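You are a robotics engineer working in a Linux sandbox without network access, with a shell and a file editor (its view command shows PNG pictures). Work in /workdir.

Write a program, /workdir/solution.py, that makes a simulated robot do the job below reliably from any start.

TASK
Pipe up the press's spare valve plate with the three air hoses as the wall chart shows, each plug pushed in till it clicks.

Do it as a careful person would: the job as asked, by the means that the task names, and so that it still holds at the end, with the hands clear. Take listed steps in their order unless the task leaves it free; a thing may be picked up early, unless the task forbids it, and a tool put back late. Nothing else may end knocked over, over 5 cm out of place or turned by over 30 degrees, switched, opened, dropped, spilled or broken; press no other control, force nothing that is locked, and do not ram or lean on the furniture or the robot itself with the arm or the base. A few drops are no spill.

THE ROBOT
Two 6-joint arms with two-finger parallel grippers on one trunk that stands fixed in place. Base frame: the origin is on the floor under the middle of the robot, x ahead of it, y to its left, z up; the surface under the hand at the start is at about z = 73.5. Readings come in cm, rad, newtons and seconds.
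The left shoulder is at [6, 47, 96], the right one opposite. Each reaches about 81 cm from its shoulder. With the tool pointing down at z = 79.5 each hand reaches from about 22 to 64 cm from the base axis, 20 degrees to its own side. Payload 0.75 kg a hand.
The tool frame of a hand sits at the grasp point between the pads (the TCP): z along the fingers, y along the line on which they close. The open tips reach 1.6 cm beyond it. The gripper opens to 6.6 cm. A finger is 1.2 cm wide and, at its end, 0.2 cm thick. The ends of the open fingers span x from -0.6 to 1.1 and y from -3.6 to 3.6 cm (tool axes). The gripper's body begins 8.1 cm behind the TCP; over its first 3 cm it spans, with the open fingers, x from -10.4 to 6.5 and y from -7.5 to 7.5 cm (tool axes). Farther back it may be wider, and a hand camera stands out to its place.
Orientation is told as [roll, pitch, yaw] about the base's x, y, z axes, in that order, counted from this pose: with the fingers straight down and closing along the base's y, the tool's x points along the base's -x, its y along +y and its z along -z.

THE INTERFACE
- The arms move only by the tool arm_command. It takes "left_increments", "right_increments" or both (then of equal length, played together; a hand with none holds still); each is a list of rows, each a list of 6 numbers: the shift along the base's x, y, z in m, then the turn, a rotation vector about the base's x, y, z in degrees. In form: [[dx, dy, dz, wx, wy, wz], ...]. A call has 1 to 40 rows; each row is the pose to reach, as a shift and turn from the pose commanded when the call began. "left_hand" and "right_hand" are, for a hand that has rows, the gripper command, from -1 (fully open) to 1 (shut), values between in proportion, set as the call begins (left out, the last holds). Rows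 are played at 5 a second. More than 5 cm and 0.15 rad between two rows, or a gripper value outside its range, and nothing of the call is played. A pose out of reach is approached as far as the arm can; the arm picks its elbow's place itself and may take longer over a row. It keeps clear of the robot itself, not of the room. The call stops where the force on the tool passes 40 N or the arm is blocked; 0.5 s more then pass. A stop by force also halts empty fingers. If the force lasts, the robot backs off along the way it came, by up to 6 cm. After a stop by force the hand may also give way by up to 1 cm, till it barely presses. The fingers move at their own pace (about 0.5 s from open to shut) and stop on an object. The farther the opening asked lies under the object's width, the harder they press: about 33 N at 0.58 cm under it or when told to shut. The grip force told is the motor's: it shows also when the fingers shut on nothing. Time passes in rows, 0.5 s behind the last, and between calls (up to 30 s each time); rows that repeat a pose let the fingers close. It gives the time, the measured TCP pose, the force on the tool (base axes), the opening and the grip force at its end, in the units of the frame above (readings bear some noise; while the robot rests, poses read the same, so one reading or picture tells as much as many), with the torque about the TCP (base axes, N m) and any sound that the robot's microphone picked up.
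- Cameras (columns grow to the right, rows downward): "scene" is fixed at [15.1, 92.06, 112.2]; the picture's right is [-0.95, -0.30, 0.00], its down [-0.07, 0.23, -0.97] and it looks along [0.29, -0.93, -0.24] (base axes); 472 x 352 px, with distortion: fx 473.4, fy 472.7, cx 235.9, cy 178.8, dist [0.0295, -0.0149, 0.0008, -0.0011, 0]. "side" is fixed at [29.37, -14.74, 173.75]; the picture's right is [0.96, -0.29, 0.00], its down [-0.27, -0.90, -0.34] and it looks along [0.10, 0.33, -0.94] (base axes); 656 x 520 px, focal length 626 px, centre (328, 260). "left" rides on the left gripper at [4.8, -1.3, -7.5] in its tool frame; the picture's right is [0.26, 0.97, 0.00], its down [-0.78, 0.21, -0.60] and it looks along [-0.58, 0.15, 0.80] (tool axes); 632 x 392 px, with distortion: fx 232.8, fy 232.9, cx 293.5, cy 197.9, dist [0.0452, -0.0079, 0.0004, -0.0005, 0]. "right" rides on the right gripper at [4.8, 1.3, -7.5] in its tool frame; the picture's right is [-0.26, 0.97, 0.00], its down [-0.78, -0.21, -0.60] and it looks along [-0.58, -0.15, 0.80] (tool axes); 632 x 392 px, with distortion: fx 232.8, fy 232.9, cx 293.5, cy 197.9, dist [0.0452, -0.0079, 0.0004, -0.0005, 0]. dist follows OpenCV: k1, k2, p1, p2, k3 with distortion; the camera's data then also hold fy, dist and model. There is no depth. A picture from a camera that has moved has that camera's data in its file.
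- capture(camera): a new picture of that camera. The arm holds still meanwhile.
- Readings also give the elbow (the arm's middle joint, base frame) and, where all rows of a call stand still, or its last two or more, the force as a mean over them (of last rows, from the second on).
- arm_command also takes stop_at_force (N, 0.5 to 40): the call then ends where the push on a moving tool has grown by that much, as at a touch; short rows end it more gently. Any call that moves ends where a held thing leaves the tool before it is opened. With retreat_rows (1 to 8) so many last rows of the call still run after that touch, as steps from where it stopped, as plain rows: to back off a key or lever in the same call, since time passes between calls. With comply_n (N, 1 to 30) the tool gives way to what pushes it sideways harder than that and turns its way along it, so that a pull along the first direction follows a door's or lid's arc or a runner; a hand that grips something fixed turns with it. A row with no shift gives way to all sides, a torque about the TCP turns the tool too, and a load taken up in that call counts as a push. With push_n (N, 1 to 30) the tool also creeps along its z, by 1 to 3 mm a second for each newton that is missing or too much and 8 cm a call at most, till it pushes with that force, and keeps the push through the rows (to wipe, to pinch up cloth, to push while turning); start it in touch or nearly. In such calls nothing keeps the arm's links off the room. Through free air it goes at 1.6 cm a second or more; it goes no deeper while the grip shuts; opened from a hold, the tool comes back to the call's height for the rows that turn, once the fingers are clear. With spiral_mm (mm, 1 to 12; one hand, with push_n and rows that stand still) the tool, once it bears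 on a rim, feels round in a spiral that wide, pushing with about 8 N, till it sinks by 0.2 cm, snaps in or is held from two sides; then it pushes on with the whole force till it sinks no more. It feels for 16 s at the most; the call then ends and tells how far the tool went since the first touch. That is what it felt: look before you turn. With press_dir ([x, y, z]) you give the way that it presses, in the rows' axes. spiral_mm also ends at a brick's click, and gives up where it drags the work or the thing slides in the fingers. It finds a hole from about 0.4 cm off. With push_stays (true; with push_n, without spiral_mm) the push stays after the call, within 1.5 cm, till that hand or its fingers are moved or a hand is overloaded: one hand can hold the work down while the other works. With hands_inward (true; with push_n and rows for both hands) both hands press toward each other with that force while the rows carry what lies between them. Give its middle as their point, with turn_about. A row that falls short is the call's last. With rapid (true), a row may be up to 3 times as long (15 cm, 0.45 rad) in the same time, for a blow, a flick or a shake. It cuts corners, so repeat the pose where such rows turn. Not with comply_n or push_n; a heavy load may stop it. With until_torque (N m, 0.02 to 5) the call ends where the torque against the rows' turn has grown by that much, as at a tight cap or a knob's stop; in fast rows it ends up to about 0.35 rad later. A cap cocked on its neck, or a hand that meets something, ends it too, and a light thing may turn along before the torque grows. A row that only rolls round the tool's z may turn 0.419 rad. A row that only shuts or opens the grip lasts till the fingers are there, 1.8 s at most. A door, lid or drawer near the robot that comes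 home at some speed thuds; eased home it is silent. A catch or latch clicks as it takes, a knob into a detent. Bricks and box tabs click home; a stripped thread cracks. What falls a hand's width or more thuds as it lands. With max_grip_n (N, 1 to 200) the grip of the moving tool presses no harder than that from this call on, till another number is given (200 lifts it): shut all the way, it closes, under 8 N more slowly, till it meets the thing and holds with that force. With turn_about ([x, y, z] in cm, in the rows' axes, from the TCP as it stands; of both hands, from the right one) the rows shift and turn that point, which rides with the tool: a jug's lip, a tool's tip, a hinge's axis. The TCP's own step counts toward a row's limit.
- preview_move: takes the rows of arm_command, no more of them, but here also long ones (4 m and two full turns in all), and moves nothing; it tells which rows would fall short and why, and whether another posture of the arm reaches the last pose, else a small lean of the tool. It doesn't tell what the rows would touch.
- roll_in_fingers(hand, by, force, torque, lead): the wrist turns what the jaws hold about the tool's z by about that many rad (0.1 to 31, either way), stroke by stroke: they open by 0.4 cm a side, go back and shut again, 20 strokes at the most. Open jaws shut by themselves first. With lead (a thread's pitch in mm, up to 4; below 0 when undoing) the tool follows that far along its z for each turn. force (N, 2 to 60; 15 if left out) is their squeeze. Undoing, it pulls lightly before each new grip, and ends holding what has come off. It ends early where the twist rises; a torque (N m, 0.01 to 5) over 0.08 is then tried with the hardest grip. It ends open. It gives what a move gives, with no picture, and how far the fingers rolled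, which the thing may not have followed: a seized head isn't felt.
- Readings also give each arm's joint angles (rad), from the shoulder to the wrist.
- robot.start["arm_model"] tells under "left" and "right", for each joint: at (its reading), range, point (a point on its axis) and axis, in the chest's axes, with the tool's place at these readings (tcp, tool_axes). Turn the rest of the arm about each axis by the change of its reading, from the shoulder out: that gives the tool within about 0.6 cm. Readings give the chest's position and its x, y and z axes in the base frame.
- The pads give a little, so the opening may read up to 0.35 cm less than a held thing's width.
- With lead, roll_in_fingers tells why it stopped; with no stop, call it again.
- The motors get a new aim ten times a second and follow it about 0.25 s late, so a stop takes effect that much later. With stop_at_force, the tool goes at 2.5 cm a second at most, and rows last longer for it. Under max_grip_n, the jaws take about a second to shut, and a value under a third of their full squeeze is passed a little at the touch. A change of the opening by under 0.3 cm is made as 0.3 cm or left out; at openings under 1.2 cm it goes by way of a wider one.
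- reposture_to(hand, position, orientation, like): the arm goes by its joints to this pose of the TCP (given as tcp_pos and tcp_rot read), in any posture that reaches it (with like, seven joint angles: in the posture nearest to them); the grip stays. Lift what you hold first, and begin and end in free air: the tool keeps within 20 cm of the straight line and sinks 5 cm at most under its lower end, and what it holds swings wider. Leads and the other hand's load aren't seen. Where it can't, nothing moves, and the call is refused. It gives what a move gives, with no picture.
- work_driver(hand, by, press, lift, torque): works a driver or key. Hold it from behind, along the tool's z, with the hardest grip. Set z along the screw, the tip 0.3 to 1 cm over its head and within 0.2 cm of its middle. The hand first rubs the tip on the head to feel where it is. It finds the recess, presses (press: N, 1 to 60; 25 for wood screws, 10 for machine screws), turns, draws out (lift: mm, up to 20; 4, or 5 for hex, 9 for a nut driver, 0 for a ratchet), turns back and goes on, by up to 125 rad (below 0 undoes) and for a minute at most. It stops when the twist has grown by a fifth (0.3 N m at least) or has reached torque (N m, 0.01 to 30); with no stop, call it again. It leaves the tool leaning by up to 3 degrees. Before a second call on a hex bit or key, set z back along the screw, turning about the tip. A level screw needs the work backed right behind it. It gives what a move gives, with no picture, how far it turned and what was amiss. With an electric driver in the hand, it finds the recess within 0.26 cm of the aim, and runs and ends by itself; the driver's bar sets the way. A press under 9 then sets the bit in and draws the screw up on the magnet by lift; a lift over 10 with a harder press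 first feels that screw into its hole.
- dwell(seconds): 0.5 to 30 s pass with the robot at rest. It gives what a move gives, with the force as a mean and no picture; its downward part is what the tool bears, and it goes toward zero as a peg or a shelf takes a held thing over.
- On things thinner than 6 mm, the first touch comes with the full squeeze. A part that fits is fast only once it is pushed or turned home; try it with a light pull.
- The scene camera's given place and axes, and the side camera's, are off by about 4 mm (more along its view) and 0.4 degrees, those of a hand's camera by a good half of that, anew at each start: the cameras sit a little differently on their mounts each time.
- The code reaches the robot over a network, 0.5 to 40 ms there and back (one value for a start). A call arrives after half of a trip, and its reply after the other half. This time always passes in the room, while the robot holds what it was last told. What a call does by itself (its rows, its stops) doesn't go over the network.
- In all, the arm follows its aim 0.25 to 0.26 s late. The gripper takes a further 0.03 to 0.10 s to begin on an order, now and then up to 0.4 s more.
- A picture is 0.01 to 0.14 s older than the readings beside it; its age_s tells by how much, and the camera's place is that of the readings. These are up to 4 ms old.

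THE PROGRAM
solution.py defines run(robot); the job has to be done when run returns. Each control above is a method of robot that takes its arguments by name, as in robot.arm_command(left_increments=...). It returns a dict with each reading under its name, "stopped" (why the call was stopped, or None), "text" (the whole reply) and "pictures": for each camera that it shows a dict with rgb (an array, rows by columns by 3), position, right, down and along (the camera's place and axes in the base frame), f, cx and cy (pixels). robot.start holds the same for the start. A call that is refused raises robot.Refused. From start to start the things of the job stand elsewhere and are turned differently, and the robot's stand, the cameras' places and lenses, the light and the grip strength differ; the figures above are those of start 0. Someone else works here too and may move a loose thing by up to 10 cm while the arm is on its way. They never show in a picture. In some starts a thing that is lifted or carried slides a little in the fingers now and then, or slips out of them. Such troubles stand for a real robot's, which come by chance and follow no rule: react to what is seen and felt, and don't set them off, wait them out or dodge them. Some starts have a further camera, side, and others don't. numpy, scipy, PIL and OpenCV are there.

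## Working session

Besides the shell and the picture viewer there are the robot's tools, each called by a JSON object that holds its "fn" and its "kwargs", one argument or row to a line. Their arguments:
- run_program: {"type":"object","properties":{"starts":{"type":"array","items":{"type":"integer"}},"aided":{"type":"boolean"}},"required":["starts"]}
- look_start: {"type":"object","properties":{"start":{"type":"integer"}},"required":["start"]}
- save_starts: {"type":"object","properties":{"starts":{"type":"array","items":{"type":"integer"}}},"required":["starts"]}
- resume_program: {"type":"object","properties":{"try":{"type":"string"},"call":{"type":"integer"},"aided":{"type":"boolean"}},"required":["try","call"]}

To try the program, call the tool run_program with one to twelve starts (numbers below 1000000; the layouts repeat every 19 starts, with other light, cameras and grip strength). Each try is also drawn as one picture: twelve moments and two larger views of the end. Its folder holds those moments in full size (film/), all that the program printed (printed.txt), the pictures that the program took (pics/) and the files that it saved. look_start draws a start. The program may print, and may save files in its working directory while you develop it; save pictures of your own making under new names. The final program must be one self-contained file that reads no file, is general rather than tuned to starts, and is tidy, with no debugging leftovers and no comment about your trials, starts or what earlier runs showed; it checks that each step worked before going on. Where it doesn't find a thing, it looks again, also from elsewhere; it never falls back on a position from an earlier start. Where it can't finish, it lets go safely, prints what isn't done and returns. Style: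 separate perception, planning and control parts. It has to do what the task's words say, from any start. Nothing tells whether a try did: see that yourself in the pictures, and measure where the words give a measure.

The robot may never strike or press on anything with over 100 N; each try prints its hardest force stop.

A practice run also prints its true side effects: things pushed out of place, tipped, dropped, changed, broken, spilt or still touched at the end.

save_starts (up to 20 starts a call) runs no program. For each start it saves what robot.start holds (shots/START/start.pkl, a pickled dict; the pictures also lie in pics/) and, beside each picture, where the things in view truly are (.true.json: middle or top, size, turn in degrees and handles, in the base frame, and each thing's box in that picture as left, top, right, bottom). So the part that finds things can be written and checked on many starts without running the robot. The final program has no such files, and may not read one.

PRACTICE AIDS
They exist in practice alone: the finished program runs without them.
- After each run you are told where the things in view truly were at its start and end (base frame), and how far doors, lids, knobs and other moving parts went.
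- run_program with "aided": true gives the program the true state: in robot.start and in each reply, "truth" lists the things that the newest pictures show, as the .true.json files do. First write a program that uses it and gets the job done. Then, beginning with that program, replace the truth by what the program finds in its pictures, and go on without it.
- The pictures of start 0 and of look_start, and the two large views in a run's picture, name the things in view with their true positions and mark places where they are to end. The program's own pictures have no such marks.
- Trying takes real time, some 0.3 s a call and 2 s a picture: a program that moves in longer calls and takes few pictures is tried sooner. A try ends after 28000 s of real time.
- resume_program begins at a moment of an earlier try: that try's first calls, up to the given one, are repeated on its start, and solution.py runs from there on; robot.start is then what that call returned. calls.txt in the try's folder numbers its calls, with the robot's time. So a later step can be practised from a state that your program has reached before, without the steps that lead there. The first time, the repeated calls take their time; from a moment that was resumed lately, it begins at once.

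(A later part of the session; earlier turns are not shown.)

{"fn": "run_program", "kwargs": {
  "starts": [3],
  "aided": true
}}

```text
start 3: the program ran to its end; ended at 846 s after 555 calls; force stops 2, the hardest at 40 N; side effects: none; picture: runs/010_start3/film.png
truly, at the start (base frame, cm): red air hose middle [36.9, 20.9, 73.9]; red hose plug middle [47.7, 24.3, 74.2], turned -102.0 degrees; red hose plug middle [45.4, 13.5, 74.2], turned -102.0 degrees; blue air hose middle [26.5, 23.7, 73.9]; blue hose plug middle [36.1, 30.3, 74.2], turned -83.0 degrees; blue hose plug middle [36.7, 18.4, 74.3], turned -88.0 degrees; yellow air hose middle [30.7, -1.5, 73.9]; yellow hose plug middle [35.5, 8.7, 74.2], turned -54.0 degrees; yellow hose plug middle [41.9, -0.2, 74.2], turned -54.0 degrees; cork filler middle [23.5, 59.8, 75.1], turned 0.0 degrees
truly, at the end (base frame, cm): red air hose middle [47.7, 32.0, 77.5]; red hose plug middle [54.6, 40.9, 78.0], turned -88.0 degrees; red hose plug middle [54.6, 31.0, 77.9], turned -91.0 degrees; blue air hose middle [44.1, 28.1, 76.3]; blue hose plug middle [46.3, 22.0, 77.9], turned -170.0 degrees; blue hose plug middle [54.6, 26.0, 78.0], turned -91.0 degrees; yellow air hose middle [45.6, 11.0, 77.0]; yellow hose plug middle [54.6, 20.9, 78.0], turned -88.0 degrees; yellow hose plug middle [54.6, 1.1, 78.0], turned -92.0 degrees; white flannel cloth middle [40.6, -45.0, 75.7], its own corners [[40.2, -45.7, 73.6], [48.8, -54.8, 73.6], [40.6, -51.0, 79.6], [38.1, -31.5, 73.6]], 30% lying open; cork filler middle [23.5, 59.8, 75.1], turned 0.0 degrees
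[175] the blue plug did not click into A
[287] the yellow plug did not click into B
[507] the blue plug is not where it was seen
[514] the blue plug is not where it was seen
[523] the blue plug is not where it was seen
[530] the blue plug is not where it was seen
[537] the blue plug is not where it was seen
[546] the blue plug is not where it was seen
[553] the blue plug is not where it was seen
[555] done: {'P': 'red', 'B': 'yellow', 'OUT': 'red', 'ROD': 'yellow', 'A': 'blue'}
```

```bash
cd /workdir; head -95 runs/010_start3/notes.txt | cut -c1-190; tail -1 runs/010_start3/notes.txt
```

```text
[  0] plate [55.98 19.04 73.94]
[  4] survey [('red', [-10.4, -5.5], -9, 0.98), ('red', [-8.1, 5.3], -9, 0.99), ('blue', [-19.7, 11.4], 7, 0.93), ('blue', [-19.1, -0.6], 1, 0.58), ('yellow', [-20.2, -10.3], 37, 0.72), ('ye
[  5] PICK red [-10.39  -5.47   0.74] -9 left tilt 20 skew 0 cost 0.0
[  7]    sight [-10.37  -5.45   0.71] -12 sure 1.00 tcp [-15.43  -4.32  10.15] crowd 0.00
[  9]    sight [-10.39  -5.44   0.71] -12 sure 1.00 tcp [-13.17  -4.85   6.51] crowd 0.00
[ 11]    sight [-10.37  -5.43   0.69] -12 sure 0.99 tcp [-12.11  -4.98   3.95] crowd 0.00
[ 13]    grip 0.0 tcp [-11.25  -5.42   1.78] F [-4.79  4.11  3.8 ] w 1.35
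[ 15]    hold [-0.61 -0.    1.38] 20.6 plug [-10.32  -5.42   2.72 -12.77  -0.79] F [ 2.5 -2.3 -5.8] w 1.35 true [-10.48  -5.5    2.8  -12.     0.  ] 76
[ 15]   picked plug [-10.32  -5.42   2.72 -12.77  -0.79] F [ 2.5 -2.3 -5.8] w 1.35 true [-10.48  -5.5    2.8  -12.     0.  ]
[ 15] INSERT P (np.float64(0.004595362732678848), 0)
[ 18]    hold [-0.61 -0.    1.37] 20.8 plug [-6.98 11.64  7.7   0.06  0.73] F [ 8.3 -4.2 -3.4] w 1.35 true [-7.08 11.6   7.82  0.    1.  ] 121
[ 20]    hold [-0.62  0.    1.38] 20.8 plug [-5.51 12.13  5.33  0.4   0.21] F [-7.3  2.3  2.9] w 1.35 true [-5.58 12.1   5.5   0.    1.  ] 101
[ 22]    hold [-0.61  0.    1.38] 20.8 plug [-4.19 11.83  4.39  0.13  0.02] F [-8.6  3.8  1.4] w 1.35 true [-4.28 11.8   4.53  0.    1.  ] 110
[ 24]    hold [-0.6   0.    1.38] 21.1 plug [-3.73 11.99  4.46 -0.1  -0.32] F [-9.2  3.4  0.9] w 1.35 true [-3.78 12.    4.6   0.    0.  ] 109
[ 26]    hold [-0.6   0.    1.37] 20.8 plug [-3.21 12.07  4.42 -0.23  0.11] F [-8.9  3.   1.4] w 1.35 true [-3.28 12.1   4.6   0.    1.  ] 113
[ 28]    enter True plug [-2.23 12.04  4.33 -0.07 -0.24] F [-7.8  3.1  2.2] w 1.35 true [-2.28 12.    4.5   0.    1.  ]
[ 29]     press plug [-2.16 12.06  4.33 -0.39 -0.17] F [-10.1   0.1   0.4] w 1.35 true [-2.28 12.    4.5   0.    1.  ] 
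[ 30]     press plug [-2.11 12.05  4.33 -0.39  0.01] F [-12.   -0.1  -1.6] w 1.35 true [-2.18 12.    4.5   0.    1.  ] 
[ 31]     press plug [-2.04 12.06  4.32 -0.75  0.08] F [-18.1   0.4  -2.3] w 1.35 true [-2.08 12.    4.5  -1.    1.  ] 
[ 32]     press plug [-1.71 12.1   4.5  -0.73  0.33] F [-19.7  -0.7  -2.4] w 1.35 true [-1.78 12.1   4.6  -1.   -2.  ] 
[ 33]     press plug [-1.67 12.11  4.51 -0.87  0.36] F [-21.5  -1.5  -1.9] w 1.35 true [-1.78 12.1   4.6  -1.   -3.  ] 
[ 34]     press plug [-1.6  12.12  4.52 -0.97  0.56] F [-21.2  -3.1   1.3] w 1.35 true [-1.78 12.1   4.62 -1.   -3.  ] 
[ 35]     press plug [-1.56 12.06  4.53 -1.16  0.76] F [-26.3  -2.4   0.3] w 1.35 true [-1.68 12.    4.62 -1.   -3.  ] 
[ 36]     press plug [-1.46 12.08  4.58 -1.34  0.69] F [-34.3   1.7  -1.4] w 1.35 true [-1.68 12.    4.62 -1.   -4.  ] 
[ 37]     press plug [-1.41 12.07  4.58 -1.25  0.73] F [-23.5  -3.8   0.6] w 1.32 true [-1.68 12.    4.62  0.   -4.  ] 
[ 38]     press plug [-1.39 12.06  4.58 -1.27  0.72] F [-31.9  -0.3  -3. ] w 1.32 true [-1.68 12.    4.62  0.   -4.  ] 
[ 39]     press plug [-1.32 12.08  4.59 -1.36  0.87] F [-25.2  -1.2   0.5] w 1.32 true [-1.68 12.    4.62  0.   -4.  ] 
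[ 40]     press plug [-1.14 12.05  4.66 -1.62  1.14] F [-25.3  -2.5  -1. ] w 1.3 true [-1.68 12.    4.68  0.   -4.  ] 
[ 41]     press plug [-1.07 12.04  4.68 -1.39  1.36] F [-26.1  -1.6  -1.3] w 1.27 true [-1.68 12.    4.68  1.   -4.  ] 
[ 42]     press plug [-1.04 12.03  4.68 -1.42  1.35] F [-28.7  -2.   -1.9] w 1.27 true [-1.58 12.    4.68  1.   -5.  ] 
[ 43]     press plug [-1.02 12.04  4.68 -1.27  1.35] F [-28.1  -2.1  -2.4] w 1.27 true [-1.58 12.    4.68  1.   -5.  ] 
[ 44]    >> stopped in row 5 (left hand): the force on the tool passed its limit at 40 N (the readings are from after the stop); the commanded pose is now the measured one None
[ 44]     press plug [-1.05 12.06  4.7  -1.36  1.23] F [-2.6  1.2  4.5] w 1.27 true [-1.58 12.    4.62  1.   -4.  ] 
[ 44]    home False
[ 48]    hold [-0.09  0.03  1.48] 25.0 plug [-6.6  11.95  5.53  1.02 -3.83] F [ 9.4 -3.9 -4.7] w 1.27 true [-6.78 11.9   5.72  3.   -5.  ] 101
[ 50]    hold [-0.09  0.03  1.47] 25.5 plug [-5.24 12.05  5.32 -0.33 -0.29] F [-0.7 -0.3  4.2] w 1.27 true [-5.38 12.    5.5   0.   -1.  ] 127
[ 52]    hold [-0.08  0.02  1.46] 25.4 plug [-4.34 11.99  4.41 -0.02  0.15] F [-7.6  2.4  2.5] w 1.27 true [-4.48 12.    4.6   0.   -1.  ] 123
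[ 54]    hold [-0.06  0.02  1.43] 25.7 plug [-3.73 11.96  4.4   0.01  0.01] F [-8.1  3.9  1.4] w 1.27 true [-3.88 11.9   4.53  0.    0.  ] 123
[ 56]    hold [-0.05  0.01  1.41] 25.9 plug [-3.34 12.04  4.46  0.01 -0.43] F [-9.9  2.8  2.1] w 1.27 true [-3.48 12.    4.6   0.   -1.  ] 131
[ 58]    enter True plug [-2.3  11.97  4.31  0.1  -0.45] F [-13.1   3.6   5.1] w 1.27 true [-2.38 12.    4.43  0.    0.  ]
[ 59]     press plug [-2.08 12.03  4.37 -0.29 -0.26] F [-11.9   1.1   1.1] w 1.27 true [-2.18 12.    4.5   0.    0.  ] 
[ 60]     press plug [-2.03 12.07  4.37 -0.65 -0.18] F [-12.8  -1.   -0.5] w 1.27 true [-2.08 12.    4.53 -1.    0.  ] 
[ 61]     press plug [-1.75 12.09  4.4  -1.05  0.29] F [-14.9  -1.2  -4.9] w 1.27 true [-1.88 12.1   4.5  -1.   -1.  ] 
[ 62]     press plug [-1.62 12.1   4.37 -0.78  0.45] F [-12.3  -3.5  -2. ] w 1.27 true [-1.68 12.1   4.5  -1.   -1.  ] 
[ 63]     press plug [-1.61 12.11  4.38 -0.9   0.32] F [-22.7   0.9  -4. ] w 1.27 true [-1.68 12.1   4.5  -1.   -1.  ] 
[ 64]     press plug [-1.5  12.09  4.38 -0.81  0.53] F [-18.9  -3.3  -1.8] w 1.27 true [-1.68 12.1   4.5  -1.   -1.  ] 
[ 65]     press plug [-1.49 12.1   4.37 -1.31  0.4 ] F [-26.2  -0.1  -4.1] w 1.27 true [-1.58 12.1   4.5  -2.   -1.  ] 
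[ 66]     press plug [-1.32 12.11  4.39 -1.09  0.62] F [-25.1  -2.3  -5.7] w 1.27 true [-1.48 12.1   4.53 -1.   -1.  ] 
[ 67]    >> None snap
[ 67]     press plug [-1.07 12.1   4.39 -1.38  0.99] F [-22.4  -3.1  -5.8] w 1.27 true [-1.18 12.1   4.53 -2.   -1.  ] snap
[ 67]    home True
[ 69]    grip 2.8 tcp [-1.7  12.04  5.7 ] F [-4.1   0.61  0.9 ] w 2.77
[ 74] survey [('red', [-10.0, 26.4], 34, 0.77), ('blue', [-24.1, 19.3], 57, 0.95), ('blue', [-15.7, 16.5], 71, 0.78), ('yellow', [-20.2, -10.3], 37, 0.93), ('yellow', [-13.3, -18.9], 35, 0.4
[ 75] PICK blue [-24.09  19.3    0.73] 57 left tilt 20 skew 0 cost 0.0
[ 77]    no plate fit
[ 77]    sight [-24.14  19.14   0.72] 56 sure 1.00 tcp [-26.62  15.8   11.15] crowd 0.00
[ 79]    no plate fit
[ 79]    sight [-24.16  19.12   0.7 ] 56 sure 1.00 tcp [-25.78  17.1    6.51] crowd 0.00
[ 81]    no plate fit
[ 81]    sight [-24.15  19.09   0.66] 56 sure 0.98 tcp [-25.2   17.68   3.83] crowd 0.00
[ 83]    grip 0.0 tcp [-24.72  18.36   1.72] F [-5.39  3.11  5.7 ] w 1.35
[ 85]    no plate fit
[ 85]    hold [-0.63 -0.01  1.32] 22.6 plug [-24.1   19.19   3.3   56.97  -2.28] F [ 4.6 -1.9 -7. ] w 1.35 true [-24.08  19.3    3.4   57.     0.  ] None
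[ 85]   picked plug [-24.1   19.19   3.3   56.97  -2.28] F [ 4.6 -1.9 -7. ] w 1.35 true [-24.08  19.3    3.4   57.     0.  ]
[ 85] INSERT A (0.0, 0)
[ 88]    hold [-0.63 -0.    1.33] 22.0 plug [-7.35  7.03  6.4   0.2  -0.42] F [-7.8  4.   0.8] w 1.35 true [-7.38  7.    6.5   0.    1.  ] 97
[ 90]    hold [-0.63 -0.    1.33] 22.2 plug [-5.35  6.97  5.11 -0.17 -0.13] F [-8.5  4.6  1.7] w 1.35 true [-5.38  7.    5.28  0.    1.  ] 107
[ 92]    hold [-0.62 -0.    1.32] 22.0 plug [-4.36  7.13  4.46 -0.07  0.25] F [-5.9  4.   1.2] w 1.35 true [-4.38  7.1   4.6   0.    2.  ] 108
[ 94]    hold [-0.62 -0.01  1.33] 21.9 plug [-3.81  6.87  4.35 -0.23  0.05] F [-8.2  3.9  2.1] w 1.35 true [-3.88  6.9   4.5   0.    1.  ] 111
[ 96]    hold [-0.61 -0.01  1.32] 21.9 plug [-3.1   7.08  4.5  -0.13  0.01] F [-9.1  4.2  2. ] w 1.35 true [-3.18  7.1   4.6   0.    1.  ] 111
[ 98]    enter True plug [-2.3   7.    4.32 -0.01 -0.46] F [-10.5   6.    1.3] w 1.35 true [-2.38  7.    4.5   0.    1.  ]
[ 99]     press plug [-2.15  7.01  4.3  -0.16 -0.28] F [-12.8   2.5   0.6] w 1.35 true [-2.18  7.    4.47  0.    1.  ] 
[100]     press plug [-2.05  7.05  4.35 -0.47 -0.15] F [-11.8  -2.4   0. ] w 1.35 true [-2.08  7.    4.5  -1.    1.  ] 
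[101]     press plug [-1.75  7.09  4.51 -0.59  0.15] F [-14.5  -2.5  -1.9] w 1.35 true [-1.78  7.1   4.6  -1.   -2.  ] 
[102]     press plug [-1.65  7.08  4.54 -0.68  0.3 ] F [-15.6  -3.6   1. ] w 1.35 true [-1.78  7.1   4.6  -1.   -3.  ] 
[103]     press plug [-1.62  7.07  4.54 -0.91  0.38] F [-22.5   0.9  -1.9] w 1.35 true [-1.78  7.1   4.6  -2.   -3.  ] 
[104]     press plug [-1.6   7.06  4.54 -0.92  0.37] F [-27.9  -0.7  -2.3] w 1.35 true [-1.68  7.1   4.6  -2.   -3.  ] 
[105]     press plug [-1.49  7.07  4.57 -1.02  0.74] F [-26.9  -1.8   0.7] w 1.35 true [-1.68  7.1   4.62 -1.   -4.  ] 
[106]     press plug [-1.47  7.07  4.59 -1.28  0.5 ] F [-24.4  -3.6  -2.2] w 1.35 true [-1.68  7.1   4.62 -1.   -4.  ] 
[107]     press plug [-1.31  7.07  4.64 -1.19  0.93] F [-30.2  -2.6  -3.9] w 1.35 true [-1.68  7.1   4.62 -1.   -4.  ] 
[108]     press plug [-1.27  7.07  4.63 -1.11  0.98] F [-24.7  -3.2  -1.1] w 1.35 true [-1.68  7.1   4.62 -1.   -4.  ] 
[109]     press plug [-1.19  7.06  4.64 -1.39  1.02] F [-28.7  -3.3  -1.8] w 1.35 true [-1.68  7.1   4.62 -2.   -4.  ] 
[110]     press plug [-1.11  7.04  4.65 -1.67  1.23] F [-28.2  -0.6  -1.8] w 1.35 true [-1.58  7.1   4.62 -1.   -4.  ] 
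[111]     press plug [-1.01  7.03  4.67 -1.45  1.34] F [-24.5  -3.8  -1.7] w 1.35 true [-1.58  7.1   4.62 -1.   -4.  ] 
[112]     press plug [-0.93  7.02  4.73 -1.76  1.33] F [-37.2   2.9  -7.8] w 1.35 true [-1.58  7.1   4.62 -1.   -4.  ] 
[113]     press plug [-0.88  7.03  4.71 -1.6   1.38] F [-22.5  -3.5   0.7] w 1.35 true [-1.58  7.1   4.62 -1.   -3.  ] 
[114]     press plug [-0.86  7.04  4.72 -1.68  1.43] F [-30.1  -0.4  -3.1] w 1.35 true [-1.58  7.1   4.62 -1.   -3.  ] 
[115]     press plug [-0.8   7.02  4.73 -1.8   1.59] F [-31.5  -0.6  -1.4] w 1.35 true [-1.58  7.1   4.62 -1.   -4.  ] 
[116]     press plug [-0.76  7.02  4.73 -1.48  1.6 ] F [-19.2  -3.8   0.4] w 1.35 true [-1.58  7.1   4.6  -1.   -3.  ] 
[117]     press plug [-0.75  7.02  4.73 -1.61  1.59] F [-25.2  -2.6  -2.6] w 1.35 true [-1.58  7.1   4.6  -1.   -3.  ] 
[118]     press plug [-0.58  7.    4.79 -1.87  1.86] F [-35.4   1.5  -2.7] w 1.32 true [-1.58  7.    4.6  -1.   -4.  ] 
[118]    home False
[122]    hold [0.3  0.03 1.38] 27.4 plug [-6.83  7.07  5.52  0.71 -4.64] F [ 7.  -4.1 -5. ] w 1.32 true [-6.98  7.    5.72  1.   -5.  ] 105
[124]    hold [0.3  0.03 1.37] 27.5 plug [-5.28  6.98  5.43 -0.5  -0.37] F [ 1.2 -1.   3.5] w 1.32 true [-5.38  7.    5.6   0.    0.  ] 151
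[126]    hold [0.31 0.03 1.35] 27.7 plug [-4.51  7.12  4.36  0.19 -0.29] F [-7.8  3.6  2.9] w 1.32 true [-4.68  7.1   4.53  0.    0.  ] 128
[555] cpu 34.025365638
```

View /workdir/runs/010_start3/film.png

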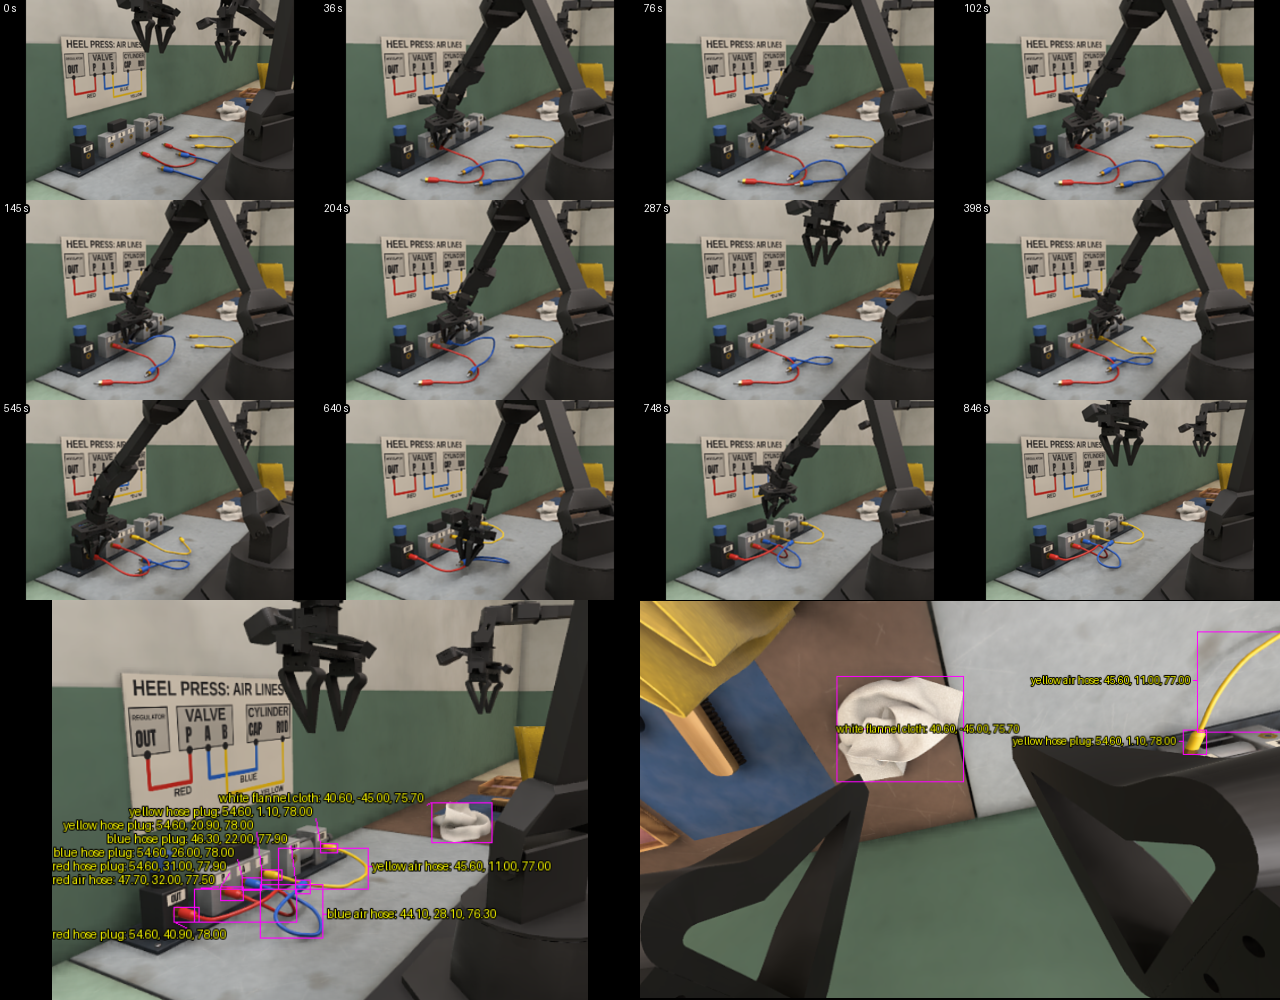

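```bash
cd /workdir; ls; ls runs; wc -l src/*.py dev/*.py; cat src/a_geom.py src/f_arm.py
```

```text
__pycache__
dev
pics
runs
shots
solution.py
src
start0
v
002_start0
003_start0
004_start0
005_start1
005_start14
005_start4
005_start7
006_start0
007_start0
008_start0
009_start0
009_start4
010_start3
   121 src/a_geom.py
   205 src/b_image.py
   127 src/c_plate.py
   195 src/d_plug.py
   113 src/e_plan.py
   158 src/f_arm.py
   258 src/g_job.py
    19 dev/S.py
    47 dev/base0.py
    25 dev/common.py
    66 dev/debug.py
    27 dev/fingercal.py
    16 dev/kin.py
     8 dev/lay.py
    15 dev/mm.py
    23 dev/mont.py
    98 dev/platecal.py
    12 dev/t1.py
    17 dev/t10.py
    15 dev/t11.py
    18 dev/t12.py
    26 dev/t2.py
     6 dev/t3.py
    25 dev/t4.py
    12 dev/t5.py
    43 dev/t6.py
    39 dev/t7.py
    25 dev/t8.py
    10 dev/t9.py
     9 dev/u1.py
    22 dev/u2.py
    24 dev/u3.py
    10 dev/u4.py
    30 dev/u5.py
    13 dev/u6.py
  1877 total
import itertools
from dataclasses import dataclass, field
from functools import cache

import cv2
import numpy as np
from scipy import ndimage
from scipy.linalg import block_diag
from scipy.spatial.transform import Rotation


# ======================================================================================
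# Geometry
# ======================================================================================

X, Y, Z = np.eye(3)


def unit(v):
    v = np.asarray(v, float)
    return v / np.maximum(np.linalg.norm(v, axis=-1, keepdims=True), 1e-9)


def turn(spin):
    return cv2.Rodrigues(np.asarray(spin, float))[0]


def rotvec(matrix):
    return Rotation.from_matrix(matrix).as_rotvec()


def level(heading):
    """Horizontal unit vector at a heading in degrees."""
    return np.array([np.cos(np.radians(heading)), np.sin(np.radians(heading)), 0.0])


def heading_of(v):
    return float(np.degrees(np.arctan2(v[1], v[0])))


def wrap(degrees):
    return (degrees + 180.0) % 360.0 - 180.0


def wrap_angles(radians):
    return (radians + np.pi) % (2 * np.pi) - np.pi


class Pose:
    """A rigid transform: rotation matrix R and position p (cm)."""

    def __init__(self, R=np.eye(3), p=(0.0, 0.0, 0.0)):
        self.R, self.p = np.array(R, float), np.array(p, float)

    def __matmul__(self, other):
        return Pose(self.R @ other.R, self.R @ other.p + self.p)

    def __call__(self, points):
        return np.asarray(points, float) @ self.R.T + self.p

    def inv(self):
        return Pose(self.R.T, -self.R.T @ self.p)

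    def moved(self, shift, spin=(0.0, 0.0, 0.0)):
        """Shifted, and turned about its own origin; both are given in the outer axes."""
        return Pose(turn(spin) @ self.R, self.p + shift)

    def to(self, other):
        """The shift and turn (six numbers) that lead from this pose to the other."""
        return np.r_[other.p - self.p, rotvec(other.R @ self.R.T)]


TOOL_DOWN = np.diag([-1.0, 1.0, -1.0])


def tool_axes(heading, tilt, roll=0.0):
    """Fingers tilted from straight down towards the heading, then rolled about the heading."""
    return Rotation.from_euler("ZXY", [heading, roll, -tilt], degrees=True).as_matrix() @ TOOL_DOWN

class Kinematics:
    """A six-joint arm, elbow up. Joints: waist, shoulder, elbow, forearm roll, wrist bend, wrist roll."""

    def __init__(self, model, chest):
        shoulder, elbow, wrist = (np.array(model["point"][k], float) for k in (1, 3, 5))
        self.shoulder = shoulder + chest
        self.lengths = np.linalg.norm([elbow - shoulder, wrist - elbow, model["tcp"] - wrist], axis=1)

    def frames(self, joints):
        """The pose of each joint, and last that of the tool."""
        pose, poses = Pose(p=self.shoulder), []
        offsets = 0.0, 0.0, self.lengths[0], self.lengths[1], 0.0, self.lengths[2]
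        for axis, offset, angle in zip((Z, Y, Y, Z, Y, Z), offsets, joints):
            pose = pose @ Pose(turn(axis * angle), offset * Z)
            poses.append(pose)
        return poses

    def pose(self, joints):
        return self.frames(joints)[-1]

    def jacobian(self, joints):
        """Shift (cm) and turn (rad) of the tool for a radian of each joint."""
        poses = self.frames(joints)
        axes = np.array([pose.R[:, k] for pose, k in zip(poses, (2, 1, 1, 2, 1, 2))])
        return np.c_[np.cross(axes, poses[-1].p - np.array([pose.p for pose in poses])), axes].T

    def wrist(self, pose):
        """The wrist's centre as seen from the shoulder."""
        return pose.p - self.lengths[2] * pose.R[:, 2] - self.shoulder

    def joints(self, pose):
        upper, fore, _ = self.lengths
        wrist = self.wrist(pose)
        reach = np.linalg.norm(wrist)
        elbow = np.arccos(np.clip((reach ** 2 - upper ** 2 - fore ** 2) / (2 * upper * fore), -1, 1))
        shoulder = np.arccos(wrist[2] / reach) - np.arctan2(fore * np.sin(elbow), upper + fore * np.cos(elbow))
        waist = np.arctan2(wrist[1], wrist[0])
        rest = (turn(Z * waist) @ turn(Y * (shoulder + elbow))).T @ pose.R
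        return np.array([waist, shoulder, elbow, np.arctan2(rest[1, 2], rest[0, 2]),
                         np.arccos(np.clip(rest[2, 2], -1, 1)), np.arctan2(rest[2, 1], -rest[2, 0])])


# ======================================================================================
# Control: one arm
# ======================================================================================

class Calibration:
    """Where the tool truly is at given joint readings, learnt from sights of the plate (a Kalman filter).

    The state holds joint offsets, a shift of the whole arm, and a small error that fades as the tool travels.
    """
    LOCAL = spread(0.08, 0.35)

    def __init__(self, kinematics, to_work):
        self.kinematics, self.to_work = kinematics, to_work
        self.state = np.zeros(15)
        offsets = np.radians([0.7, 0.7, 0.8, 2.2, 2.2, 2.2])
        self.covariance = block_diag(np.diag(offsets ** 2), 0.7 ** 2 * np.eye(3), self.LOCAL)

    def pose(self, joints):
        offsets, shift, local = np.split(self.state, [6, 9])
        return (self.to_work @ self.kinematics.pose(joints + offsets)).moved(shift + local[:3], local[3:])

    def joints(self, pose):
        offsets, shift, local = np.split(self.state, [6, 9])
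        return self.kinematics.joints(self.to_work.inv() @ pose.moved(-shift - local[:3], -local[3:])) - offsets

    def jacobian(self, joints):
        return block_diag(self.to_work.R, self.to_work.R) @ self.kinematics.jacobian(joints + self.state[:6])

    def travelled(self, distance):
        fade = np.r_[np.ones(9), np.full(6, np.exp(-distance / 6 - 0.1))]
        self.state *= fade
        self.covariance *= np.outer(fade, fade)
        self.covariance[9:, 9:] += (1 - fade[-1] ** 2) * self.LOCAL

    def update(self, joints, measure):
        """`measure` takes the covariance of the tool's pose and gives a Fit of it, or None."""
        effect = np.c_[self.jacobian(joints), np.eye(6, 3), np.eye(6)]
        prior = effect @ self.covariance @ effect.T + spread(0.02, 0.08)
        fit = measure(prior)
        if fit:
            gain = self.covariance @ effect.T @ np.linalg.inv(prior)
            self.state += gain @ fit.change
            self.covariance -= gain @ (prior - fit.covariance) @ gain.T
        return fit


def between(start, end, shift, spin):
    """Poses on the straight way to the end, in steps of at most so many cm and rad."""
    way = start.to(end)
    count = int(np.ceil(max(np.linalg.norm(way[:3]) / shift, np.linalg.norm(way[3:]) / spin, 1e-6)))
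    return [start.moved(*np.split(way * (k + 1) / count, 2)) for k in range(count)]


class Arm:
    """Moves one arm in the work frame. `lag` is how far each joint's command lies beyond the joint."""
    PLAY = np.radians([0.12, 0.85, 0.3, 0.1, 0.12, 0.1])  # the lag that friction holds
    GIVE = np.radians([0.37, 0.22, 0.145, 1.5, 0.25, 1.5]) / 100  # lag for each N cm of load
    FULL_OPENING = 6.6

    def __init__(self, robot, name, to_work):
        self.robot, self.name, self.side = robot, name, 1 if name == "left" else -1
        self.kinematics = Kinematics(robot.start["arm_model"][name], np.array(robot.start["chest position"]))
        self.calibration = Calibration(self.kinematics, to_work)
        self.lag = np.zeros(6)
        self.read(robot.start)
        picture = Picture(robot.start["pictures"][name])
        self.reported_mount = self.mount = self.kinematics.pose(self.joints).inv() @ picture.reported
        fit = fit_mount(picture, self.mount, self.width)
        if fit.share > 0.6:
            self.mount = self.mount.moved(fit.change[:3], fit.change[3:])
        self.insertion_cost = cache(lambda port, tilt: plan_insertion(self, port, nominal_hold(tilt))[0])

    @property
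    def pose(self):
        return self.calibration.pose(self.joints)

    def strain(self, pose, slack=False):
        """How awkward a pose is for this arm; infinite where it is out of reach, or nearly so unless with slack."""
        reach = np.linalg.norm(self.kinematics.wrist(self.calibration.to_work.inv() @ pose))
        _, _, _, roll, bend, spin = self.calibration.joints(pose)
        if not (20 < reach < 58.3 + 1.4 * slack and 0.22 - 0.12 * slack < bend < 2.1
                and abs(roll) < 2.1 + 0.5 * slack and abs(spin) < 2.8 + 0.2 * slack):
            return np.inf
        return sum(max(0, excess) ** 2 for excess in ((reach - 52) / 4, (0.55 - bend) / 0.2, (abs(roll) - 1.2) / 0.5))

    def read(self, reply):
        axes = Rotation.from_euler("xyz", reply[self.name + "_tcp_rot"]).as_matrix() @ TOOL_DOWN
        self.joints = self.kinematics.joints(Pose(axes, reply[self.name + "_tcp_pos"]))
        self.force = self.calibration.to_work.R @ reply[self.name + "_force"]
        self.width = reply[self.name + "_width"]
        self.stopped = reply["stopped"]
        self.heard = str(reply.get("heard") or "")

    def look(self, plugs=(), hold=None):
        """Takes a picture and learns from the plate in it where the hand is. Plugs may cover the plate."""
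        picture = Picture(self.robot.capture(camera=self.name)["pictures"][self.name])
        joints = self.kinematics.joints(picture.reported @ self.reported_mount.inv())
        self.lag, self.joints = self.lag - wrap_angles(joints - self.joints), joints
        picture.hidden = finger_mask(picture, self.mount, self.width)
        picture.camera = self.pose @ self.mount
        covered = hose_cover(picture) | plug_cover(picture, [*plugs, self.pose @ hold] if hold else plugs)
        self.fit = self.calibration.update(
            joints, lambda prior: locate_camera(picture, self.pose, self.mount, prior, covered))
        picture.camera = self.pose @ self.mount
        return picture

    def command(self, aims, **options):
        """Plays a list of joint commands, and comes to rest at the last."""
        before, origin = self.pose, self.kinematics.pose(self.joints + self.lag)
        poses = [origin]
        for aim in aims:
            poses += between(poses[-1], self.kinematics.pose(aim), 4.5, 0.14)
        poses = poses[1:] + poses[-1:] * 2
        for first in range(0, len(poses), 40):
            ways = [origin.to(pose) for pose in poses[first:first + 40]]
            rows = [[*(way[:3] / 100), *np.degrees(way[3:])] for way in ways]
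            self.read(self.robot.arm_command(**{self.name + "_increments": np.array(rows).tolist()}, **options))
            origin = poses[first + len(rows) - 1]
            if self.stopped:
                break
        self.lag = np.zeros(6) if self.stopped else wrap_angles(aims[-1] - self.joints)
        self.calibration.travelled(np.linalg.norm(before.to(self.pose) * [1, 1, 1, 10, 10, 10]))
        return not self.stopped

    def move(self, *goals, pace=2.5, contact=False, **options):
        """Goes through the poses on straight lines, taking up each joint's play where it turns back."""
        poses = [self.pose]
        for goal in goals:
            poses += between(poses[-1], goal, pace, 0.035 * pace)
        aims, previous, play = [], self.joints, np.clip(self.lag, -self.PLAY, self.PLAY)
        for pose in poses[1:]:
            joints = self.calibration.joints(pose)
            play = np.clip(play + 10 * wrap_angles(joints - previous), -self.PLAY, self.PLAY)
            aims.append(joints + play)
            previous = joints
        start = self.joints
        done = self.command(aims, **options)
        if done and not contact:
            moved = np.abs(wrap_angles(self.joints - start)) > np.radians(0.25)
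            self.lag = np.where(moved & (np.abs(play) >= self.PLAY), play, np.clip(self.lag, -self.PLAY, self.PLAY))
        return done

    def yielding(self, force, point):
        """The lag with which the arm presses with this force at a point on the tool."""
        wrench = np.r_[force, np.cross(point - self.pose.p, force)]
        return self.GIVE * (self.calibration.jacobian(self.joints).T @ wrench)

    def press(self, point, *forces):
        """Adds each of the forces in turn to what the tool presses with now."""
        return self.command([self.joints + self.lag + self.yielding(force, point) for force in forces])

    def grip_option(self, opening):
        return {self.name + "_hand": float(np.clip(1 - 2 * opening / self.FULL_OPENING, -1, 1))}

    def grip(self, opening):
        return self.command([self.joints + self.lag] * 2, **self.grip_option(opening))
```

```bash
cd /workdir; cat src/g_job.py
```

```text
# ======================================================================================
# Control: taking, carrying and pushing home a plug
# ======================================================================================

class Setback(Exception):
    """A step did not work out; the hand is empty or has to be emptied, and the job goes on afresh."""


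class Hand:
    """The skills of one arm. `seated` lists the poses of the plugs that are home."""

    def __init__(self, arm, seated):
        self.arm, self.seated = arm, seated
        self.colour = self.hold = None

    def look(self):
        picture = self.arm.look(self.seated, self.hold)
        picture.hidden |= plug_cover(picture, self.seated)
        return picture

    def go(self, *goals, **options):
        if not self.arm.move(*goals, **options):
            raise Setback(f"the {self.arm.name} arm was stopped: {self.arm.stopped}")

    def sight(self, plug, within):
        """Finds a plug anew from where the hand is."""
        found = [other for other in find_plugs(self.look(), plug.colour)
                 if other.sureness > 0.3 and np.linalg.norm(other.sleeve - plug.sleeve) < within]
        if not found:
            raise Setback(f"the {plug.colour} plug is not where it was seen")
        return max(found, key=lambda other: other.sureness - 0.1 * np.linalg.norm(other.sleeve - plug.sleeve))

    def pick(self, plug, grasp):
        arm = self.arm

        def target(place=GRIP_PLACE):
            tool = grasp_pose(plug.pose(place * X), plug.heading + grasp.skew, grasp.tilt)
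            if arm.strain(tool, slack=True) == np.inf:
                raise Setback(f"the {plug.colour} plug lies out of reach")
            return tool

        self.go(backed(target(), LOOK_BACK), **arm.grip_option(3.4))
        plug = self.sight(plug, 4.0)
        self.go(backed(target(), 5.0))
        plug = self.sight(plug, 2.0)
        _, opening, place = min(
            (crowding(plug.picture, plug.pose @ Pose(p=place * X), opening, 2 * RADIUS)
             + 0.03 * (3.4 - opening) + 0.05 * abs(place - GRIP_PLACE), opening, place)
            for opening in (3.4, 2.8, 2.3) for place in GRIP_PLACE + np.array([-0.5, -0.25, 0, 0.25, 0.5]))
        self.go(backed(target(place), 2.2), pace=1.5, **arm.grip_option(opening))
        plug = self.sight(plug, 1.0)
        tool = target(place)
        self.go(tool.moved(-0.1 * Z), pace=1.0, contact=True)
        miss = arm.pose.to(tool)[:3]
        if miss[2] < -0.12:
            self.go(tool.moved(-0.1 * Z), pace=1.0, contact=True)
        self.colour, self.hold = plug.colour, centred(arm.pose.inv() @ plug.pose)
        arm.grip(0.0)
        self.check_grip()
        self.go(arm.pose.moved(2.5 * Z), pace=1.2)
        self.check_hold()

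    def check_grip(self):
        if not 1.1 < self.arm.width < 1.6:
            raise Setback(f"the fingers do not hold the {self.colour} plug alone")

    def check_hold(self):
        """Looks where the hand is, and how the plug sits in it."""
        self.check_grip()
        for _ in range(2):
            picture = self.arm.look(self.seated, self.hold)
            picture.camera = self.arm.mount
            picture.hidden = finger_mask(picture, self.arm.mount, self.arm.width, (-self.arm.side,))
            hold = find_held(picture, self.colour, self.hold)
            if hold:
                self.hold = centred(hold, exactly=False)
                return
        raise Setback(f"the {self.colour} plug does not show between the fingers")

    def tip_from(self, port):
        return (self.arm.pose @ self.hold)(TIP_END * X) - port_point(port)

    def bring(self, port, roll, depth, lift=0.0, **options):
        self.go(port_pose(port, roll, depth, lift) @ self.hold.inv(), **options)

    def insert(self, port):
        arm = self.arm
        cost, roll = plan_insertion(arm, port, self.hold)
        if cost == np.inf:
            raise Setback(f"the {self.colour} plug sits badly in the fingers")
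        self.go(arm.pose.moved((7.5 - (arm.pose @ self.hold).p[2]) * Z))
        self.bring(port, roll, -4.5, 2.8)
        self.check_hold()
        for attempt in range(3):
            self.line_up(port, roll)
            if self.enter(port, roll) and self.push_home(port):
                return self.let_go()
            self.draw_back(port, roll)
        raise Setback(f"the {self.colour} plug did not click into {port}")

    def line_up(self, port, roll):
        """Creeps up to the port, looking after each step."""
        for depth, lift in ((-2.6, 0.8), (-1.7, 0.0), (-1.0, 0.0), (-0.55, 0.0)):
            self.bring(port, roll, depth, lift, pace=1.0)
            self.check_hold()
        for _ in range(4):
            tip = self.tip_from(port)
            if np.hypot(*tip[1:]) < 0.12:
                break
            self.bring(port, roll, min(tip[0] + 0.12, -0.2), pace=1.0)
            self.check_hold()

    def enter(self, port, roll):
        for depth in (0.05, 0.5):
            self.bring(port, roll, depth, pace=0.3, contact=True)
        for _ in range(3):
            if self.tip_from(port)[0] > 0.3:
                return True
            self.arm.press(port_point(port), 2.5 * X)
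        return self.tip_from(port)[0] > 0.3

    def push_home(self, port):
        """Pushes harder step by step, giving way to what presses sideways, till the plug clicks."""
        arm, point = self.arm, port_point(port)
        for step in range(20):
            load = -arm.force[0]
            more = np.clip(30 - load, -3, 5) * X + 0.4 * arm.force * [0, 1, 1]
            sway = [] if load < 24 else list((2 + step / 4) * ring(8))
            arm.press(point, 0.5 * more, more, *(more + side for side in sway), more)
            if "snap" in arm.heard:
                return True
            if arm.stopped:
                return False
        return False

    def draw_back(self, port, roll):
        self.arm.command([self.arm.joints])
        self.go(self.arm.pose.moved(-1.6 * X), pace=0.4)
        self.bring(port, roll, -3.5, 1.2, pace=1.0)
        self.check_hold()

    def let_go(self):
        arm = self.arm
        arm.command([arm.joints])
        arm.grip(2.8)
        self.colour = self.hold = None
        arm.move(backed(arm.pose, 3.5), backed(arm.pose, 6.0).moved(4 * Z), pace=1.5)

    def put_down(self, place=None):
        """Lays what the fingers hold on the table, at the given pose of the plug or just below where it is."""
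        arm = self.arm
        plug = arm.pose @ self.hold
        if place is None:
            place = plug_pose([min(plug.p[0], -11.0), plug.p[1], RADIUS], plug.R[:, 0] * [1, 1, 0])
        tool = place @ self.hold.inv()
        lowest = tool(hand_points(1.5))[:, 2].min()
        tool = tool.moved(max(0.1, 0.1 - lowest) * Z)
        height = max(arm.pose.p[2], tool.p[2] + (5.0 if np.linalg.norm(place.p - plug.p) > 3 else 0.0))
        arm.move(arm.pose.moved((height - arm.pose.p[2]) * Z), tool.moved((height - tool.p[2]) * Z))
        arm.move(tool.moved(1.0 * Z), pace=1.5)
        arm.move(tool, pace=1.0, contact=True)
        self.let_go()


def centred(hold, exactly=True):
    """A plug's pose in the tool frame with its y towards the tool's; flat pads also centre and align it."""
    keep = [1, 0 if exactly else 1, 1]
    axis = unit(hold.R[:, 0] * keep)
    up = unit(np.cross(axis, Y * np.sign(hold.R[1, 1])))
    return Pose(np.c_[axis, np.cross(up, axis), up], hold.p * keep)


# ======================================================================================
# The job
# ======================================================================================

class Job:
    def __init__(self, robot):
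        self.robot = robot
        self.seated, self.done = [], {}
        plate, _ = find_plate(Picture(robot.start["pictures"]["scene"]), 73.5)
        self.to_work = Pose(turn(Z * rotvec(plate.R)[2]), plate.p).inv()
        self.arms = [Arm(robot, name, self.to_work) for name in ("left", "right")]
        self.hands = {arm: Hand(arm, self.seated) for arm in self.arms}
        self.chart = {"red": ["OUT", "P"], "blue": ["A", "CAP"], "yellow": ["B", "ROD"]}

    def open_ports(self, colour):
        return [port for port in self.chart[colour] if port not in self.done]

    def hover(self, arm, x, y, z, tilt):
        """Goes to a pose high over the table, or as near to it as is easy for the arm."""
        poses = [Pose(tool_axes(0, tilt), [x, y + arm.side * shift, z]) for shift in range(0, 30, 2)]
        arm.move(next(pose for pose in poses if arm.strain(pose) < 1.5), pace=4.0, **arm.grip_option(6.6))

    def park(self, arm):
        shoulder = self.to_work(arm.kinematics.shoulder)
        self.hover(arm, -22, shoulder[1] - arm.side * 12, 32, 0)

    def survey(self):
        found = []
        for arm, y in zip(self.arms, (13, -16)):
            self.hover(arm, -25, y, 32, 10)
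        pictures = [self.hands[arm].look() for arm in self.arms]
        for colour in self.chart:
            seen = [plug for picture in pictures for plug in find_plugs(picture, colour) if plug.sureness > 0.35]
            found += distinct(seen, lambda plug: plug.sureness * np.sqrt(plug.scale), 2.0)[:len(self.open_ports(colour))]
        return found, pictures

    def choose(self, plugs):
        options = []
        for plug in plugs:
            partners = [other for other in plugs if other.colour == plug.colour and other is not plug]
            crowd = crowding(plug.picture, plug.pose @ Pose(p=GRIP_PLACE * X), 3.0, 2 * RADIUS + 0.3)
            for port in self.open_ports(plug.colour):
                grasp = plan_direct(self.arms, plug.pose, port)
                cost = (grasp.cost if grasp else 12) * 0.5 + 30 * crowd + 5 * (1 - plug.sureness)
                for other in partners:
                    cost += max(0, np.linalg.norm(other.pose.p - port_point(port)) - 24) / 2
                    if (other.pose.p[1] > plug.pose.p[1]) == (port == self.chart[plug.colour][0]):
                        cost += 8
                options.append((cost, plug, port, grasp))
        return min(options, key=lambda option: option[0])[1:]

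    def step(self):
        plugs, pictures = self.survey()
        if not plugs:
            raise Setback("no loose plug shows")
        plug, port, grasp = self.choose(plugs)
        place = None
        if grasp is None or grasp.cost > 8:
            grasp, place = plan_shift(self.arms, plug, port, pictures)
        self.park(next(arm for arm in self.arms if arm is not grasp.arm))
        hand = self.hands[grasp.arm]
        hand.pick(plug, grasp)
        if place:
            return hand.put_down(place)
        hand.insert(port)
        self.done[port] = plug.colour
        self.seated.append(port_pose(port, 0, HOME_DEPTH))

    def run(self):
        for _ in range(14):
            if len(self.done) == len(PORTS):
                break
            try:
                self.step()
            except Setback as setback:
                print(setback)
                for hand in self.hands.values():
                    if hand.hold:
                        hand.put_down()
        for arm in self.arms:
            self.park(arm)
        print("done:", self.done)


def run(robot):
    Job(robot).run()
```

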